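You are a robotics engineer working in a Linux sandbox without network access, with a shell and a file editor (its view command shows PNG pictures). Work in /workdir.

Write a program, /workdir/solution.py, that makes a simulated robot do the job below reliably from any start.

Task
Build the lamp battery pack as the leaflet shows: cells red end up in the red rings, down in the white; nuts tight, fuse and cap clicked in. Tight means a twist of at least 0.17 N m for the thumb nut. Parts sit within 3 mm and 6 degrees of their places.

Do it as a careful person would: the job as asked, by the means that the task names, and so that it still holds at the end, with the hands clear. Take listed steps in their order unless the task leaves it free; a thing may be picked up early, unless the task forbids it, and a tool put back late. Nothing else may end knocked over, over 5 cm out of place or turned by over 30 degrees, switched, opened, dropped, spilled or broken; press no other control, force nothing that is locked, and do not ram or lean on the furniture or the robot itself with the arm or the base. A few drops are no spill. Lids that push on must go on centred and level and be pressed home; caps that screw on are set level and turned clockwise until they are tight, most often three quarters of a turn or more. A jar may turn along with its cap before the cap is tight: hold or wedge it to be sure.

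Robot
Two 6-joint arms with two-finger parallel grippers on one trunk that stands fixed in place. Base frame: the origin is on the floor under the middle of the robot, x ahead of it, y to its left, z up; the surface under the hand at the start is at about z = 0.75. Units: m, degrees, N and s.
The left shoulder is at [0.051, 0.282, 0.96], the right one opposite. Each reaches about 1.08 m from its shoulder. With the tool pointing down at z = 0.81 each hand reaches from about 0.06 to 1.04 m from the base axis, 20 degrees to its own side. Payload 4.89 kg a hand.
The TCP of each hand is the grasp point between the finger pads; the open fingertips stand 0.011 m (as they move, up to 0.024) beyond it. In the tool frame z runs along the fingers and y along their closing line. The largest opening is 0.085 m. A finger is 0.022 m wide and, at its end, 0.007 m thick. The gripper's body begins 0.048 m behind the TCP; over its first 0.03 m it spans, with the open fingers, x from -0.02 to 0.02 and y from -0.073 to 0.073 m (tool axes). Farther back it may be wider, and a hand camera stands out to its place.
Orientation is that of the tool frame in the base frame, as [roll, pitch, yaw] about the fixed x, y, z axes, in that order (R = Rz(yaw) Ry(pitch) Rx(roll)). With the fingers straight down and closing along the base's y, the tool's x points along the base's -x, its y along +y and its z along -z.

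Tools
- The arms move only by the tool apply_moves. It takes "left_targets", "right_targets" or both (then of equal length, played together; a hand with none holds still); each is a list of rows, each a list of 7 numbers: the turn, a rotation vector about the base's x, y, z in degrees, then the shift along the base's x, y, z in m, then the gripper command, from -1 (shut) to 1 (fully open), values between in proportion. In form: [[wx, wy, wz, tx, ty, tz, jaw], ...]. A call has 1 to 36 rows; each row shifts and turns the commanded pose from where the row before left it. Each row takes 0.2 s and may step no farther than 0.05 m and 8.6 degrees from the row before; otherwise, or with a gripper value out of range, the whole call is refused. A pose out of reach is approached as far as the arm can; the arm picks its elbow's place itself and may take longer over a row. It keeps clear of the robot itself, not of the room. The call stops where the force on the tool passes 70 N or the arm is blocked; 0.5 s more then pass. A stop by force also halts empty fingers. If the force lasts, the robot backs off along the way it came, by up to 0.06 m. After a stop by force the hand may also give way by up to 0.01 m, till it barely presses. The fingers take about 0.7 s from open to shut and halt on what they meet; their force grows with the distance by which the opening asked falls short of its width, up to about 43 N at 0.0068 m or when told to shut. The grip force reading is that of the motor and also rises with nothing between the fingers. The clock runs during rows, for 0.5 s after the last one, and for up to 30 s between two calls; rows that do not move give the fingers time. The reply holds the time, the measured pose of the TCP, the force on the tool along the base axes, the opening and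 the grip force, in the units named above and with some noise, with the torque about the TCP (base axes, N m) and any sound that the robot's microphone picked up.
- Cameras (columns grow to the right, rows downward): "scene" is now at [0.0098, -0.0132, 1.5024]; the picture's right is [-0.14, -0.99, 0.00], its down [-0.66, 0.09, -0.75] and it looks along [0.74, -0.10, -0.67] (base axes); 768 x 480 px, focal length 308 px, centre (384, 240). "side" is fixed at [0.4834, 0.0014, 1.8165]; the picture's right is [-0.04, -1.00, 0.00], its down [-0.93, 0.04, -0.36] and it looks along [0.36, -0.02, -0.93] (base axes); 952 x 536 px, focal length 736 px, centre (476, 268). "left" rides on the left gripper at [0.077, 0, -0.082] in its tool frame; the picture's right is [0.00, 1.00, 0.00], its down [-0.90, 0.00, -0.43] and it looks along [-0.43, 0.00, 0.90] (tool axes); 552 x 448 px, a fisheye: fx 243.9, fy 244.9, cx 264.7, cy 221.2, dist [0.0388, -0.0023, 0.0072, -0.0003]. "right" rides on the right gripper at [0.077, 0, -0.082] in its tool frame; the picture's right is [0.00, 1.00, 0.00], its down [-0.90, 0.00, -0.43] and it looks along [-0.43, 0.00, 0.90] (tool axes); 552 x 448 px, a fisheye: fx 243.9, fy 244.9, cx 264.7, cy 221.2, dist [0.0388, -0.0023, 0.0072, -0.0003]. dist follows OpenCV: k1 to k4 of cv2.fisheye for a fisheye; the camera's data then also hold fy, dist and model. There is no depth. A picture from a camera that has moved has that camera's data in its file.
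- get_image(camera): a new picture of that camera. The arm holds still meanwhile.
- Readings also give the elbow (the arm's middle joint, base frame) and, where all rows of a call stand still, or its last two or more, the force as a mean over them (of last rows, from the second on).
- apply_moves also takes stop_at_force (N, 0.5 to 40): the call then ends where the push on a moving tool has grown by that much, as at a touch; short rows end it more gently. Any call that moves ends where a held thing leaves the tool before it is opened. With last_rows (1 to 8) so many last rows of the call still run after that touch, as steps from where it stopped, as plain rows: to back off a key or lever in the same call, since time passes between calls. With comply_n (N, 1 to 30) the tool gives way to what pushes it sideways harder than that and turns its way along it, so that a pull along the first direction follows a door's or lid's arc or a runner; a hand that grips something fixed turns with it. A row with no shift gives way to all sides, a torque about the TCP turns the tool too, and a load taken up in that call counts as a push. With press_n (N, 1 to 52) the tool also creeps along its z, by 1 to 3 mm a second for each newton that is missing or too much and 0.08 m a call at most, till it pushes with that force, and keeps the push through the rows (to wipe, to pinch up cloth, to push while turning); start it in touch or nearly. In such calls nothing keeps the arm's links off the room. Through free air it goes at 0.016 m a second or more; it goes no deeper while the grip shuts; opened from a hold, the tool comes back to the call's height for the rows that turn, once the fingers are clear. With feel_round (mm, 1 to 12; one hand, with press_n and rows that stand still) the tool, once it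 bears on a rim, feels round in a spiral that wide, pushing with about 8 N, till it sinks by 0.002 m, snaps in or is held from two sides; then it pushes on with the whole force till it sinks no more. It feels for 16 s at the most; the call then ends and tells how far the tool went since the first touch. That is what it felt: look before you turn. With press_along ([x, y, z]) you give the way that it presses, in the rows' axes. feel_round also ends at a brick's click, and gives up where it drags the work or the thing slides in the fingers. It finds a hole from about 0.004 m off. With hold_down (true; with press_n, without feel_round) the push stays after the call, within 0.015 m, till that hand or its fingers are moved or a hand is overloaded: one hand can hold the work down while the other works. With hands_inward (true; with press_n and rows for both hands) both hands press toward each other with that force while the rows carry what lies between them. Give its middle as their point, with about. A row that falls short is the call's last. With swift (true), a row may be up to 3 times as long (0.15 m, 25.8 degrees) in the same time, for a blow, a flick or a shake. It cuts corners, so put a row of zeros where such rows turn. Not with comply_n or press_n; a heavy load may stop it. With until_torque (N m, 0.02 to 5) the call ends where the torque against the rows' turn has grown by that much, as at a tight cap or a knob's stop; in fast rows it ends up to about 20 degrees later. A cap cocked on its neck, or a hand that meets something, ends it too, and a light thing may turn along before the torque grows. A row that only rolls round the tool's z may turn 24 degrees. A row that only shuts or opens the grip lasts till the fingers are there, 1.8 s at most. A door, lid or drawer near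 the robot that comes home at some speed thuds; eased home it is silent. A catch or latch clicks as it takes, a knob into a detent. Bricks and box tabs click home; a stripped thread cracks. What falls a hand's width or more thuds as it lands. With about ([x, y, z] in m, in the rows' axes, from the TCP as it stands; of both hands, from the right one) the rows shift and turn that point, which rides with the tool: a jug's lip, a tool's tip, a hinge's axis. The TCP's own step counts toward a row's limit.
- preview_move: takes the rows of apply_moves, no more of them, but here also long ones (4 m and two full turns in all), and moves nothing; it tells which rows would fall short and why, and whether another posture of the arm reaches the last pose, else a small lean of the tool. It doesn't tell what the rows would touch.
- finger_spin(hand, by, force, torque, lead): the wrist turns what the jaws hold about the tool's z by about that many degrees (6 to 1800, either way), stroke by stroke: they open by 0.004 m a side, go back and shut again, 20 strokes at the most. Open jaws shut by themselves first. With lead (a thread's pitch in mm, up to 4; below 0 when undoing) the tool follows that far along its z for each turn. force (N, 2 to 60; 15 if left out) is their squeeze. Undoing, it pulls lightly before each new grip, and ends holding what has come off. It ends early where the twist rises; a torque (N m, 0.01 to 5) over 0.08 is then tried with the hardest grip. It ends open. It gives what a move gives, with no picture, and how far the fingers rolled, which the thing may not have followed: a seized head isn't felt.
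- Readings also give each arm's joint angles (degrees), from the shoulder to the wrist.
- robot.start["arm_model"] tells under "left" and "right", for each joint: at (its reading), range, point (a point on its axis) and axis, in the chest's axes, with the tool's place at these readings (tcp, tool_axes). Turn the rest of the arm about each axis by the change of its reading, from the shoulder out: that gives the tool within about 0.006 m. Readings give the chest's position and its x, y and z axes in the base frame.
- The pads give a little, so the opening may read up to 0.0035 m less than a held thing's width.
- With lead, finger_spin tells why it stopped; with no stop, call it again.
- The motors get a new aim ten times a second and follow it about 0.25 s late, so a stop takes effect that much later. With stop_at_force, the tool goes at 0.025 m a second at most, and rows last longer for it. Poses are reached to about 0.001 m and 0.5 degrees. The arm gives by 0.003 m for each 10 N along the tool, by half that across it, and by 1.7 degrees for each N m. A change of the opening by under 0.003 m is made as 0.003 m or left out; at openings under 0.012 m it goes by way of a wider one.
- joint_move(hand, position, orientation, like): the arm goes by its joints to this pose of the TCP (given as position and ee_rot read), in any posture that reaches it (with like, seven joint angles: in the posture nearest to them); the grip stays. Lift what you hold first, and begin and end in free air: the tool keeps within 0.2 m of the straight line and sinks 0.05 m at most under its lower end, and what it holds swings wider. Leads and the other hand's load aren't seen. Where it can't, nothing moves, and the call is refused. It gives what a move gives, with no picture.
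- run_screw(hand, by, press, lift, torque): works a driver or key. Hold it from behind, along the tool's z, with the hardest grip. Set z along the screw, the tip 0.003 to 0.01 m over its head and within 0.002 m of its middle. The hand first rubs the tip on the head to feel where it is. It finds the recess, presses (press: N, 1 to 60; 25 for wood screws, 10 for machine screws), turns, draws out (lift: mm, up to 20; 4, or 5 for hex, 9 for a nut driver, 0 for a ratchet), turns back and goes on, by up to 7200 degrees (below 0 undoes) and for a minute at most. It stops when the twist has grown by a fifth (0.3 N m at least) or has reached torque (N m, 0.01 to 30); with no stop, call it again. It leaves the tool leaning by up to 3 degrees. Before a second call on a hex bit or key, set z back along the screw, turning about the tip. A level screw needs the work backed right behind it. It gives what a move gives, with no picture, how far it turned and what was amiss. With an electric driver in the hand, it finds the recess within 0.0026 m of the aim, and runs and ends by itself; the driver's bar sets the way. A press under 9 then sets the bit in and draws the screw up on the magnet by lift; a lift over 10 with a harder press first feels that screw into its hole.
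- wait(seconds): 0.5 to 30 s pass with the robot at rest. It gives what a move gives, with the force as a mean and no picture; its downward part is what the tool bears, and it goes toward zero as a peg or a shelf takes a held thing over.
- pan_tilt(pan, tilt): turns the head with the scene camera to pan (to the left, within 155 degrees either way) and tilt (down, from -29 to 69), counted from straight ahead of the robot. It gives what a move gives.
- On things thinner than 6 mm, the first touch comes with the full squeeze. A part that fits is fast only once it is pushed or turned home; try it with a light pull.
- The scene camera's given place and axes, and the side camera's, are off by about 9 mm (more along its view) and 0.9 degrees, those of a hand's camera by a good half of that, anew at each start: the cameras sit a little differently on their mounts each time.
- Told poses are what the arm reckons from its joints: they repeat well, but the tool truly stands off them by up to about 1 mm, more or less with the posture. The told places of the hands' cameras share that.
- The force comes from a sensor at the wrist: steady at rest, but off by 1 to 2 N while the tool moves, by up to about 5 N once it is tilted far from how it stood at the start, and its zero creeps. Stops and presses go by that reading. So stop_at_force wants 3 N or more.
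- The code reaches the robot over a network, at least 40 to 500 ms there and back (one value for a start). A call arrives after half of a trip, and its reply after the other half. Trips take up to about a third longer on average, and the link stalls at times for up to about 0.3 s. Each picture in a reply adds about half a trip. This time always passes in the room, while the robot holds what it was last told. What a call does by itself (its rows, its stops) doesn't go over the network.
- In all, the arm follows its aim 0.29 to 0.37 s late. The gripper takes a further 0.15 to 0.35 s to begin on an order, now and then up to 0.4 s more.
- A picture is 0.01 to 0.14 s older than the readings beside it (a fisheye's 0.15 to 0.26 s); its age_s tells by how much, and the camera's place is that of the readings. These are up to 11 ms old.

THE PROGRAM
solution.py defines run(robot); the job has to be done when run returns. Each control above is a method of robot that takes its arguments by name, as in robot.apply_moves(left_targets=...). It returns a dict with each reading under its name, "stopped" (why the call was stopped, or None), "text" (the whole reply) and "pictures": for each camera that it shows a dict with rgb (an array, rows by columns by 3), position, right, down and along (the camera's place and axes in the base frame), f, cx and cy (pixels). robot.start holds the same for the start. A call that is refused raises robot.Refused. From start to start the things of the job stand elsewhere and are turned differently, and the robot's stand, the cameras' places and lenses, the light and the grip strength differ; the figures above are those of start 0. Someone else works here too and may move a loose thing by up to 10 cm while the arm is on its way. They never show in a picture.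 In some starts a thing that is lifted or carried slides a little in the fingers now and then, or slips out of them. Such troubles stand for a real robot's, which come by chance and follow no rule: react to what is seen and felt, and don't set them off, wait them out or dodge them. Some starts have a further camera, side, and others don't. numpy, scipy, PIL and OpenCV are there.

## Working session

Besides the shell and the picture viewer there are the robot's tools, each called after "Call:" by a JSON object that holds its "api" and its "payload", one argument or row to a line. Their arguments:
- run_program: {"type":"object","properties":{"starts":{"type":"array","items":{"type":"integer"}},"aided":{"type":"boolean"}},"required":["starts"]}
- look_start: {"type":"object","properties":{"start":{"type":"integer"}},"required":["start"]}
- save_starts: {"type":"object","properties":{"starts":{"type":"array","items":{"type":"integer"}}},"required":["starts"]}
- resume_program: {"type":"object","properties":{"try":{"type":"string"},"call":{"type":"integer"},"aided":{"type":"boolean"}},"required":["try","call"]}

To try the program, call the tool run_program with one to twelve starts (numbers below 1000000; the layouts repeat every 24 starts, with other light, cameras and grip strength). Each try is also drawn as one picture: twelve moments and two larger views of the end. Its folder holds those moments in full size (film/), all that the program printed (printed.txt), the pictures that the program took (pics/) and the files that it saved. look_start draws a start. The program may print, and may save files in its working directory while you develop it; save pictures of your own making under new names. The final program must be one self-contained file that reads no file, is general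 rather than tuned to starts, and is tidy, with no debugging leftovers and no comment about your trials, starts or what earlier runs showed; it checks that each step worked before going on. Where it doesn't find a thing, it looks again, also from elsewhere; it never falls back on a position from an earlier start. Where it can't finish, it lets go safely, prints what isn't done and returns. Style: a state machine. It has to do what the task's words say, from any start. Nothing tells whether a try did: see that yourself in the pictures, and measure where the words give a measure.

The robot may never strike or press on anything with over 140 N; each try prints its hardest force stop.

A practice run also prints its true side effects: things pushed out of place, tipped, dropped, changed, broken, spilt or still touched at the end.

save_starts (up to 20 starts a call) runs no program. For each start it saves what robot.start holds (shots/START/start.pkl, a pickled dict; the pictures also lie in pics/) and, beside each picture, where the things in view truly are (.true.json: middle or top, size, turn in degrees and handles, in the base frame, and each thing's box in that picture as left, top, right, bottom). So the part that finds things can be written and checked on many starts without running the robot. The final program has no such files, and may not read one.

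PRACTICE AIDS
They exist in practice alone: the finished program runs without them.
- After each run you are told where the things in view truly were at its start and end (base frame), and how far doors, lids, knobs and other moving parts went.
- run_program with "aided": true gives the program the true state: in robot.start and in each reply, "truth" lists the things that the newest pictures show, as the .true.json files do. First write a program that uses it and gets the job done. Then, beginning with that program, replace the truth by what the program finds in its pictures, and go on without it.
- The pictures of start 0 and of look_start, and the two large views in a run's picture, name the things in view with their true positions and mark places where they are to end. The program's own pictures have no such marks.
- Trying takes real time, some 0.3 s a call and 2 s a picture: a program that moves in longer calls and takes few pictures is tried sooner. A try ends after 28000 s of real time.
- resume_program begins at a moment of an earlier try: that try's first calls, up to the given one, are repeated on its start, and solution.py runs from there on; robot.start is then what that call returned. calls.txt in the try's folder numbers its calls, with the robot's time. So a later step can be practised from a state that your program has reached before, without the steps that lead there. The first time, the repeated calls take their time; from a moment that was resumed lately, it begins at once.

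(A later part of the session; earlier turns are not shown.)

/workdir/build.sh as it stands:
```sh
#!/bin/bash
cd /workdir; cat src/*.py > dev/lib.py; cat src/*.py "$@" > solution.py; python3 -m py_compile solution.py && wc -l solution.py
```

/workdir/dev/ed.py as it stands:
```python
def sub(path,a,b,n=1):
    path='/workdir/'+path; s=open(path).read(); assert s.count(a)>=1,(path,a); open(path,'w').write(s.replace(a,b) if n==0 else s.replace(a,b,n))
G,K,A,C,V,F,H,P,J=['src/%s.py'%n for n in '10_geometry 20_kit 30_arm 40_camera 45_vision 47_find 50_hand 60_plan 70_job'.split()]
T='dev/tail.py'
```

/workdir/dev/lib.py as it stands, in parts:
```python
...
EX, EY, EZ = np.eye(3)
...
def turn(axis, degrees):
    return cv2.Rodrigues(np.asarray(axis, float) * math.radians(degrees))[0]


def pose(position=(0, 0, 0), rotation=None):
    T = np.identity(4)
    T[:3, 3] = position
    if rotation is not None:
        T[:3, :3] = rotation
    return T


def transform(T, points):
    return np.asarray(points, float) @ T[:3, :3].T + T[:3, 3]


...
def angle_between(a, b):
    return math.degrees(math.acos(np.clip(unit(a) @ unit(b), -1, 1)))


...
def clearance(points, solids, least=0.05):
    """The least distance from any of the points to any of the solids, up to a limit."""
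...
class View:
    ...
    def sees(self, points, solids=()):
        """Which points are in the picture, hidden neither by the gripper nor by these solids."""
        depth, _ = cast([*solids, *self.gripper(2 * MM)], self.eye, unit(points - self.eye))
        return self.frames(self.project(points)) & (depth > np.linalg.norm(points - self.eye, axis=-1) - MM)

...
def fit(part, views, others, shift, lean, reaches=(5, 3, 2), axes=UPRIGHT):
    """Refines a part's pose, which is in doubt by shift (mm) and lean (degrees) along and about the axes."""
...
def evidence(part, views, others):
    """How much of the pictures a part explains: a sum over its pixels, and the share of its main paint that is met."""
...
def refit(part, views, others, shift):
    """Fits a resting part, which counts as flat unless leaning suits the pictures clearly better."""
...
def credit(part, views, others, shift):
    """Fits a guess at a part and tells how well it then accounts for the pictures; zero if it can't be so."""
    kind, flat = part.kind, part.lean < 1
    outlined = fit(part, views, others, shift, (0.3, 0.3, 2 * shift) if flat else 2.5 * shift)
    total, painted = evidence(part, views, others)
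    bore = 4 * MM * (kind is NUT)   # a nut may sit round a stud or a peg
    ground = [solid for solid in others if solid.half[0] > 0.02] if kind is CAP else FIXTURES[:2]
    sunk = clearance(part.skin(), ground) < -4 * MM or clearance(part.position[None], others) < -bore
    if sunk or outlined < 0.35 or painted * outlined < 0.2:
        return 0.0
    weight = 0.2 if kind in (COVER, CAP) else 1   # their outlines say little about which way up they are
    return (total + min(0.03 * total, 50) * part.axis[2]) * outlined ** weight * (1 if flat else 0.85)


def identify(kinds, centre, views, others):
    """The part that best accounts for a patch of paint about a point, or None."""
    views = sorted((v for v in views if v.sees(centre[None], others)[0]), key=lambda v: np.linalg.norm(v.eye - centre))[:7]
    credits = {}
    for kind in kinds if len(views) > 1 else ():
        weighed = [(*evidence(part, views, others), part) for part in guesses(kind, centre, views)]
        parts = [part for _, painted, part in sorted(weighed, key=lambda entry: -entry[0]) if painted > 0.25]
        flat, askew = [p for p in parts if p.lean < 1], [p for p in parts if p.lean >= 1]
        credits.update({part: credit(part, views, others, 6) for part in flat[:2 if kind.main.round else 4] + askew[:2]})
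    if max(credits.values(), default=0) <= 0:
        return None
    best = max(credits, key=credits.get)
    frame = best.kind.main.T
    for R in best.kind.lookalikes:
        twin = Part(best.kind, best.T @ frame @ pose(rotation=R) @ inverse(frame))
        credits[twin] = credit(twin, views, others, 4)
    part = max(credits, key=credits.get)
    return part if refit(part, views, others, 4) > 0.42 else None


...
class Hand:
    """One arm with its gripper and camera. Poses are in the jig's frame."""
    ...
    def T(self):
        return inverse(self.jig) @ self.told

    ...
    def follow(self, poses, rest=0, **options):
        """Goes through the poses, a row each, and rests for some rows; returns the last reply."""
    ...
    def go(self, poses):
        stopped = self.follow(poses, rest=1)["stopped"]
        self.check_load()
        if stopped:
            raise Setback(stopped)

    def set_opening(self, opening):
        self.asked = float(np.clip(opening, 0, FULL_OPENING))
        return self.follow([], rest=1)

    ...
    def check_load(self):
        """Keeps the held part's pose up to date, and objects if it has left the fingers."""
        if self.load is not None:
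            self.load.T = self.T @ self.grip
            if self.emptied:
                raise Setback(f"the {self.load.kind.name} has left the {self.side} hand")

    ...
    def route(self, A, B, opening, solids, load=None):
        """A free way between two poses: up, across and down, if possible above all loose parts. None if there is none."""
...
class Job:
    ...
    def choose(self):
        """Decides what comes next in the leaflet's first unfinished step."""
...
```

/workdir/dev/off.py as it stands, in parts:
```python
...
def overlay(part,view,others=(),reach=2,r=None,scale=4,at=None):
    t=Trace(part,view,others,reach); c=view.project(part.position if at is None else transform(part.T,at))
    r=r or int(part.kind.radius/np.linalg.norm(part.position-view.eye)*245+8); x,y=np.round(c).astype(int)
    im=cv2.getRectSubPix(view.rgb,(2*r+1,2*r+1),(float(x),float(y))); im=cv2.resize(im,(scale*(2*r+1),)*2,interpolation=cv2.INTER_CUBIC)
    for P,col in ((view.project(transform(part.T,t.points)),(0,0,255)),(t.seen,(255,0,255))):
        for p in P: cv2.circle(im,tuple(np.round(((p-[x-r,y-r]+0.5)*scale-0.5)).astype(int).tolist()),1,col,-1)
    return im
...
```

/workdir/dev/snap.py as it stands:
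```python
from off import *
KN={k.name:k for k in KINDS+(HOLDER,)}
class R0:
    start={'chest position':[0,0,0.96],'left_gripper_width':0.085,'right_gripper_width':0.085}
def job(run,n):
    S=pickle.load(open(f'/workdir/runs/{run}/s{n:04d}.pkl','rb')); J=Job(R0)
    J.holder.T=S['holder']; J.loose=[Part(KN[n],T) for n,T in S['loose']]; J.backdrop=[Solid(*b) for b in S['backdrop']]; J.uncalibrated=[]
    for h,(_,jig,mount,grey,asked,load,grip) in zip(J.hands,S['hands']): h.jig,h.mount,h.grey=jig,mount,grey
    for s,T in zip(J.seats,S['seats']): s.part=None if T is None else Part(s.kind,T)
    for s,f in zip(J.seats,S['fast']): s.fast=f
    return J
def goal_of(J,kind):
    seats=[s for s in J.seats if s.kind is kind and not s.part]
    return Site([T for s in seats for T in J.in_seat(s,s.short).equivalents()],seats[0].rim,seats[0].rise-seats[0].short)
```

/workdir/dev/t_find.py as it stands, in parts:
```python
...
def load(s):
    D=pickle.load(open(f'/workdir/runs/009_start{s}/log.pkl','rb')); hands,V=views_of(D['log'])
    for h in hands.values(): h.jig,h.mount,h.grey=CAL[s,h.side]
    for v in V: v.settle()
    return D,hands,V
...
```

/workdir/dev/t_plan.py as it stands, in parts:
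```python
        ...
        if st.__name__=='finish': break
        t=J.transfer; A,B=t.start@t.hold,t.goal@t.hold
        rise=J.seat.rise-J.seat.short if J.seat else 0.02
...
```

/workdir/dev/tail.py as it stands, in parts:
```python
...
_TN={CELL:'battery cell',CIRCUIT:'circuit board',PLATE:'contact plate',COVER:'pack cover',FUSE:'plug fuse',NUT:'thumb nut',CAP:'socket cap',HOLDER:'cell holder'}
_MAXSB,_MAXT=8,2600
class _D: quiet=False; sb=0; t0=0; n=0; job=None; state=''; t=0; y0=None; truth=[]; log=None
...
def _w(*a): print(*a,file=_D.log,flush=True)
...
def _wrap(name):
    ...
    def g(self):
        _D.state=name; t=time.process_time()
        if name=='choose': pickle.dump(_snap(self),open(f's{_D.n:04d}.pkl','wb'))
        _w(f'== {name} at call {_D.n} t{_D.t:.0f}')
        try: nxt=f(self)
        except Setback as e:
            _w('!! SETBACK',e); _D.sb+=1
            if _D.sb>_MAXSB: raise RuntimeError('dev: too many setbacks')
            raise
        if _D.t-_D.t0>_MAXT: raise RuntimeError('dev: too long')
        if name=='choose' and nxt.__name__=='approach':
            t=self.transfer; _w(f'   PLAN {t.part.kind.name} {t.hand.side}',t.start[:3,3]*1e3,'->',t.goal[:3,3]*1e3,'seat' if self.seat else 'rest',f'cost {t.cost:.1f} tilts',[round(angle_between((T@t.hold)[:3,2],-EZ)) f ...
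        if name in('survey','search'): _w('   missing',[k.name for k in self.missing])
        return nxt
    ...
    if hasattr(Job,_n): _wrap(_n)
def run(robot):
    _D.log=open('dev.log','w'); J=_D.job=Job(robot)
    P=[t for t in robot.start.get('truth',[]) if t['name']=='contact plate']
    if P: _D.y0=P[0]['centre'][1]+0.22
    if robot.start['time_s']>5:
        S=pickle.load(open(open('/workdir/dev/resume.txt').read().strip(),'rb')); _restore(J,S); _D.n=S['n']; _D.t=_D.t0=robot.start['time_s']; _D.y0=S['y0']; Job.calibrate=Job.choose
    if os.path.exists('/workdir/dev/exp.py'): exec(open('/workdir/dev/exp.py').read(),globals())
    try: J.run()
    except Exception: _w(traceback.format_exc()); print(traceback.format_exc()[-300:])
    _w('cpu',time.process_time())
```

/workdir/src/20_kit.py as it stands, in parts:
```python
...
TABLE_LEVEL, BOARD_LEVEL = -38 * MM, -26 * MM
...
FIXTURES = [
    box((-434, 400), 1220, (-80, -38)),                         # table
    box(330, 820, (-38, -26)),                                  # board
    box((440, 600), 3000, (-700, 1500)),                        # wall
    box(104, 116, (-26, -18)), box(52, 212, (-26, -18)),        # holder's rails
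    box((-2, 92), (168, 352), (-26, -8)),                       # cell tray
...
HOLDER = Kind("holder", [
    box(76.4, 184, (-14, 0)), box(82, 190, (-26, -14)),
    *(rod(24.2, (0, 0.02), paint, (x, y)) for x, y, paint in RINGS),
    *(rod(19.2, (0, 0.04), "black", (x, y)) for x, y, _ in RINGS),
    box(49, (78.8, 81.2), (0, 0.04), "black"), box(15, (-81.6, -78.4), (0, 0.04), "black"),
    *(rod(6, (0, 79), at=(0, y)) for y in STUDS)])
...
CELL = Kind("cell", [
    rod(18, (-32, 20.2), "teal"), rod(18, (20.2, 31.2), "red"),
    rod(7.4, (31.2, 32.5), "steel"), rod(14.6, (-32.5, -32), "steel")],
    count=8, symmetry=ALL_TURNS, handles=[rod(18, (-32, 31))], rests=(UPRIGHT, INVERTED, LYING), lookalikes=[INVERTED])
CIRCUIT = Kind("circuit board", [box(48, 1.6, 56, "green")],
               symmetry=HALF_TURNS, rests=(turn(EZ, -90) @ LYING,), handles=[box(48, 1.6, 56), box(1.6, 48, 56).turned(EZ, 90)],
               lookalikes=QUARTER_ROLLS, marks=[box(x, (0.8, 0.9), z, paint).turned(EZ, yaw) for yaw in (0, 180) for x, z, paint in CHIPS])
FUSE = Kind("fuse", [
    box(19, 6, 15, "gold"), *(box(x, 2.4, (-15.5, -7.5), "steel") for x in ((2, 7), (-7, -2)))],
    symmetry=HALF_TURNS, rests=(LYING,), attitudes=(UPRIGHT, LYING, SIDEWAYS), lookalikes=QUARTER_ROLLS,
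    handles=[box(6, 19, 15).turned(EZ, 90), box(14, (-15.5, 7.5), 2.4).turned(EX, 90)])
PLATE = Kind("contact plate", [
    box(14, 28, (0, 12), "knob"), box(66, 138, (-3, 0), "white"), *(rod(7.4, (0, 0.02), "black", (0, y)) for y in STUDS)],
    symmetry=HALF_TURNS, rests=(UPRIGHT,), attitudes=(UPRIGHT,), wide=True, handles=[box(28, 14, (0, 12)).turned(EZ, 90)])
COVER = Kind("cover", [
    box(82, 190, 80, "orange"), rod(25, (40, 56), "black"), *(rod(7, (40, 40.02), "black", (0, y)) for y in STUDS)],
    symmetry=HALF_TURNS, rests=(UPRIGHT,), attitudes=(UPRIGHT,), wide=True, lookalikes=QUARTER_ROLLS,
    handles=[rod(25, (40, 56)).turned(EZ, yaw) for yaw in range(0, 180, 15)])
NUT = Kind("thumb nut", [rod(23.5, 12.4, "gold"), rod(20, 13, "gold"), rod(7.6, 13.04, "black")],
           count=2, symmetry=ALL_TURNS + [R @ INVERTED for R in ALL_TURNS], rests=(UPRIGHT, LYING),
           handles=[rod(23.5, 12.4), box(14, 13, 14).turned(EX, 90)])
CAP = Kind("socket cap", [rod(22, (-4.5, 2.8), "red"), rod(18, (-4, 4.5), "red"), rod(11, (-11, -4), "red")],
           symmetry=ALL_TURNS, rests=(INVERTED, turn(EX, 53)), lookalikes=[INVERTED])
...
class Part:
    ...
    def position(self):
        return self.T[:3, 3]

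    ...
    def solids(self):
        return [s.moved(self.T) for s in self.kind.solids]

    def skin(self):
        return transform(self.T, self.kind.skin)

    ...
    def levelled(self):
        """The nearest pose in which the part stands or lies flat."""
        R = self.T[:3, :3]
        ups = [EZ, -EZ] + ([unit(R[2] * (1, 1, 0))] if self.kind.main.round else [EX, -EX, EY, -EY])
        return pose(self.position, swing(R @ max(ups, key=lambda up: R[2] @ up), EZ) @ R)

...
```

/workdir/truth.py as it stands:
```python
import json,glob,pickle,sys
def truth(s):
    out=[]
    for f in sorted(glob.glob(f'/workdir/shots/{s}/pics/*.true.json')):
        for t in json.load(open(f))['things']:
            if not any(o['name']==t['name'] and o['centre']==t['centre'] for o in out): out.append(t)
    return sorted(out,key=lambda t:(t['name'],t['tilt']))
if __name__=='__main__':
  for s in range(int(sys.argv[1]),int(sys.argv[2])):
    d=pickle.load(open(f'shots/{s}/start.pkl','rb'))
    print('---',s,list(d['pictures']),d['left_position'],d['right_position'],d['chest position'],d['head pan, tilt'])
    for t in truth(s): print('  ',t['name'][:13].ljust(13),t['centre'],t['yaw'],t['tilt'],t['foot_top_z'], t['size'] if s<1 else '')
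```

```bash
cd /workdir/dev; cat > t_tmp.py <<'EOF'
from t_find import *
D,hands,V=load(9); others=FIXTURES+Part(HOLDER,pose()).solids()+[s for n,T in pickle.load(open('found9.pkl','rb')) if n=='cell' for s in Part(CELL,T).solids()]
p=Part(CELL,pose((0.023,0.131,0.0065))); c=np.array([0.024,0.132,-0.007])
vs=sorted((v for v in V if v.sees(c[None],others)[0]),key=lambda v:np.linalg.norm(v.eye-c))[:7]
print(len(vs),fit(p,vs,others,2,0.3),p.position*1e3,evidence(p,vs,others),clearance(p.skin(),FIXTURES[:2]),clearance(p.position[None],others))
cv2.imwrite('/tmp/vv.png',np.hstack([cv2.resize(overlay(p,v,others,r=60,scale=3),(250,250)) for v in vs[:6]])[...,::-1])
EOF
python3 t_tmp.py
```

```text
7 0.8035502958579882 [ 22.96 131.19   6.83] (np.float64(4125.1096611334715), np.float64(0.5135861390611882)) 0.0003009368172403881 0.03282750645398514
```

View /tmp/vv.png

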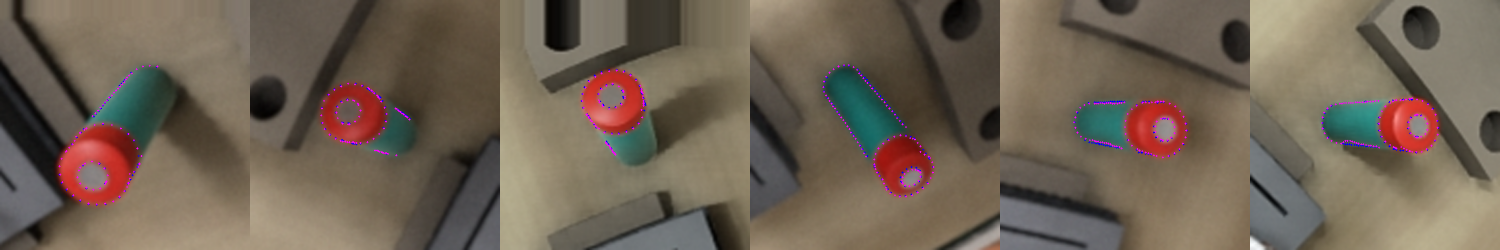

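```bash
cd /workdir/dev && python3 - <<'EOF'
from ed import *
sub(F,'''    if sunk or outlined < 0.35 or painted * outlined < 0.2:
''','''    if sunk or outlined < 0.2 or painted < 0.25:
''')
sub(F,'''    return part if refit(part, views, others, 4) > 0.42 else None
''','''    outlined = refit(part, views, others, 4)
    return part if outlined > 0.42 and outlined * evidence(part, views, others)[1] > 0.2 else None
''')
sub(T,'''def run(robot):
''','''_DROP={}
_travel=Hand.travel
def _dropping(self,T,solids,opening=None):
    k=self.load.kind if self.load else None
    if _D.state=='carry' and _D.rng.random()<_DROP.get(k,0):
        _DROP[k]=0; way=self.route(self.T,T,self.opening,solids,transform(self.grip,k.skin)); n=int(len(way)*_D.rng.random()**2)
        if n: self.go(way[:n])
        _w('EXP drop',k.name,self.load.position*1e3); self.set_opening(self.pinched+0.006); self.follow([],rest=3); self.set_opening(0); self.check_load()
    return _travel(self,T,solids,opening)
Hand.travel=_dropping
def run(robot):
    _D.rng=np.random.default_rng(int(np.sum(robot.start['pictures']['left']['rgb'],dtype=np.int64)))
''')
EOF
cd ..; ./build.sh dev/tail.py; cd dev; export OMP_NUM_THREADS=1 OPENBLAS_NUM_THREADS=1; (python3 t_find.py 3 9 12 15 17 19 > /tmp/f1.txt &  python3 t_find.py 21 23 28 38 59 72 > /tmp/f2.txt; wait); cat /tmp/f1.txt /tmp/f2.txt | sed 's/leaflet.*)) //' | cut -c1-250
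```

```text
2013 solution.py
3 15 1s 52s ['fuse yaw 137']
9 15 2s 46s ['fuse yaw 3', 'thumb nut [ 0.3 -1.2 -2.3] tilt 84/90']
12 15 1s 47s []
15 15 1s 54s []
17 15 2s 51s []
19 15 1s 50s []
21 15 1s 47s ['fuse yaw 111']
23 15 2s 50s ['fuse [-0.3 -0.8  1.3] tilt 76/90']
28 15 1s 47s ['fuse [-0.4  0.2  1.3] tilt 75/90']
38 15 1s 66s []
59 15 1s 48s ['thumb nut [ 0.9 -0.8 -1.2] tilt 97/90']
72 15 2s 51s ['thumb nut [ 3.2 -0.1  0.1] tilt 44/41']
```

```bash
cd /workdir/dev; export OMP_NUM_THREADS=1 OPENBLAS_NUM_THREADS=1; sed -i 's/t=J.transfer; A,B=/t=J.transfer\n        if t.drags: out.append("DRAG%s"%((t.goal-t.start)[:3,3]*1e3)); t.part.T=Part(t.part.kind,t.goal).levelled(); t.part.T[2,3]-=t.part.skin()[:,2].min()-BOARD_LEVEL; continue\n        A,B=/' t_plan.py; (python3 t_plan.py 0 2 7 9 10 11 > /tmp/f1.txt &  python3 t_plan.py 12 13 15 17 21 23 > /tmp/f2.txt; wait); cat /tmp/f1.txt /tmp/f2.txt | cut -c1-260; cat > t_tmp.py <<'EOF'
from snap import *
import glob
n=[int(f[-8:-4]) for f in sorted(glob.glob('/workdir/runs/015_start21/s0*.pkl'))][-1]
J=job('015_start21',n); t0=time.time(); J.choose(); t=J.transfer; print(t.part.kind.name,t.drags,t.start[:3,3]*1e3,t.goal[:3,3]*1e3,time.time()-t0)
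n=[int(f[-8:-4]) for f in sorted(glob.glob('/workdir/runs/015_start3/s0*.pkl'))][-1]
J=job('015_start3',n); p=[p for p in J.loose if p.kind is CIRCUIT][0]; print(p.axis,p.position)
for i in range(4):
    J.choose(); t=J.transfer; print(t.part.kind.name,t.drags,t.width,t.start[:3,3]*1e3,t.goal[:3,3]*1e3,t.goal[:3,2],[round(angle_between((T@t.hold)[:3,2],-EZ)) for T in (t.start,t.goal)],t.cost); t.part.T=t.goal
    if J.seat: break
EOF
python3 t_tmp.py
```

```text
0 y-6 5s R0>0 L0>0 L15>15 L8>8 L8>8 L15>15 L15>15 L30>30 boaL15>15 fusR60>30w19(7.1) plaR0>0 covR0>0 nutR0>0 nutR19>38 capL8>8(6.6)
2 y4 4s L15>15 L0>0 L15>15 L0>0 L0>0 L0>0 L8>8 L8>8 boaL15>15 fusR60>30w19(7.0) plaL8>8 covR15>15 nutR0>0 nutR15>15 capL0>0(6.0)
7 y-1 4s L15>15 L0>0 L8>8 L0>0 L0>0 L8>8 L8>8 L15>15 boaL15>15 fusL0>0*0w23(10.1) fusR60>30w19(6.8) plaR0>0 covR8>8 nutL0>0 nutR0>0 capL0>0(6.1)
9 y-11 6s L8>8 R23>23 L23>23 L38>53(6.3) L15>15 L23>23 R23>23 L30>30 boaL15>15 fusR53>38w19(7.6) plaR0>0 covR0>0 nutR0>0 nutR47>45(7.4) capL15>15(6.7)
10 y-6 5s L0>0 L15>15 L15>15 L8>8 L8>8 L15>15 L15>15 L30>30 boaL15>15 fusR53>38w19(7.8) plaR0>0 covR0>0 nutR0>0 nutR18>53 capL8>8(6.6)
11 y-16 18s R0>0 R23>23 L15>15 R15>15 R15>15 R23>23 R15>15 L30>30 boaR15>15 fusR60>30w19(7.1) plaR0>0 covR0>0 nutR0>0 nutR15>0*0(4.3) nutR60>30(3.5) capR8>8(6.6)
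12 y-11 13s L8>8 L15>15 R33>8*0(3.6) L60>30 L23>23*0(4.6) R60>30 L15>15 L23>23 R23>23 L30>30 boaL15>15 covR0>0*1 fusR0>0*0w19(9.6) fusR60>30w19(6.9) plaR0>0 covR0>0 nutR0>0 nutR0>0 capL15>15(6.7)
13 y-6 7s R8>8 L0>0 L8>8 L8>8 L8>8 L15>15 L15>15 L30>30 boaL15>15 covR0>0*1 fusL0>0*0w19(9.6) fusR60>30w19(6.9) plaR0>0 covR0>0 nutR0>0 nutR15>15 capL8>8(6.6)
15 y-6 17s L0>0 L15>15 L15>15 L38>53(6.1) L8>8 L15>15 L15>15 L30>30 boaL15>15 fusL0>0*0w19(9.5) fusR60>30w19(6.8) plaR0>0 covR8>8 nutR0>0 nutR30>0*0(4.7) nutL60>30(3.5) capL8>8(6.6)
17 y-16 6s R0>0 R15>15 L23>23 L45>45(4.8) R15>15 R23>23 R15>15 L30>30 boaR15>15 fusR45>45w19(8.7) plaR0>0 covR0>0 nutR8>8 nutR0>0 capR8>8(6.6)
21 y-11 5s L23>23 R0>0 L15>15 L23>23 L15>15 L23>23 R23>23 L30>30 boaL15>15 fusR8>8*0w19(10.3) fusR60>30w19(6.8) plaR0>0 covR0>0 nutR0>0 nutR0>0 capL15>15(6.7)
23 y-16 6s R0>0 L30>30 L23>23 L38>53(6.1) R15>15 R23>23 R15>15 L30>30 boaR15>15 fusL8>8*0w23(11.6) fusR60>30w19(6.8) plaR0>0 covR0>0 nutR0>0 nutR0>0 capR8>8(6.6)
fuse True [-64.46   5.97 -18.33] [-114.46    5.97  -18.33] 1.532583236694336
[-0.96  0.12  0.27] [-0.09  0.23 -0.02]
circuit board True 0.0 [-87.06 228.36 -23.82] [-130.36  253.36  -23.82] [-0.96  0.12  0.27] [0, 0] 0
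circuit board True 0.0 [-130.36  253.36  -23.82] [-210.36  253.36  -23.82] [-0.96  0.12  0.27] [0, 0] 0
circuit board False 0.048 [-210.36  253.36  -23.82] [-0.19 79.53 11.5 ] [-0.  0.  1.] [61, 15] 6.316041769495493
```

```bash
cd /workdir/dev; export OMP_NUM_THREADS=1 OPENBLAS_NUM_THREADS=1; cat > t_tmp.py <<'EOF'
from snap import *
import glob
n=[int(f[-8:-4]) for f in sorted(glob.glob('/workdir/runs/015_start3/s0*.pkl'))][-1]
for R in (turn(EX,-112.5),turn(EX,67.5)):
    J=job('015_start3',n); J.loose=[q for q in J.loose if q.kind is not CIRCUIT]; p=Part(CIRCUIT,pose((-0.0904,0.2283,-0.015),R)); J.loose.append(p); print(p.axis)
    for i in range(4):
        J.choose(); t=J.transfer; print('  ',t.part.kind.name,t.drags,t.width,t.start[:3,3]*1e3,t.goal[:3,3]*1e3,t.goal[:3,2],[round(angle_between((T@t.hold)[:3,2],-EZ)) for T in (t.start,t.goal)],t.cost); t.part.T=t.goal
        if J.seat: break
        if t.drags: p.T=p.levelled(); p.T[2,3]=BOARD_LEVEL+0.0008 if p.T[0,3]>-0.165 else TABLE_LEVEL+0.0008
EOF
python3 t_tmp.py; python3 - <<'EOF'
from ed import *
sub(T,'_DROP={}','_DROP={CIRCUIT:0.7,PLATE:0.4,COVER:0.4,CAP:0.6,FUSE:0.3,NUT:0.25,CELL:0.08}')
sub(T,'_MAXSB,_MAXT=8,2600','_MAXSB,_MAXT=14,3000')
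sub(T,"'seat' if self.seat else 'rest'","'seat' if self.seat else 'DRAG' if t.drags else 'rest'")
EOF
cd ..; ./build.sh dev/tail.py; cp -r src bak/src_017
```

```text
[ 0.    0.92 -0.38]
   circuit board False 0.048 [-90.4 228.3 -15. ] [-159.    -48.89  -25.2 ] [-1. -0.  0.] [0, 23] 10.521568628496059
   circuit board False 0.048 [-159.    -48.89  -25.2 ] [-0.19 79.53 11.5 ] [-0.  0.  1.] [45, 45] 4.898594039767675
[ 0.   -0.92  0.38]
   circuit board False 0.048 [-90.4 228.3 -15. ] [-0.19 79.53 11.5 ] [-0.  0.  1.] [30, 38] 3.5726082156053045
2013 solution.py
```

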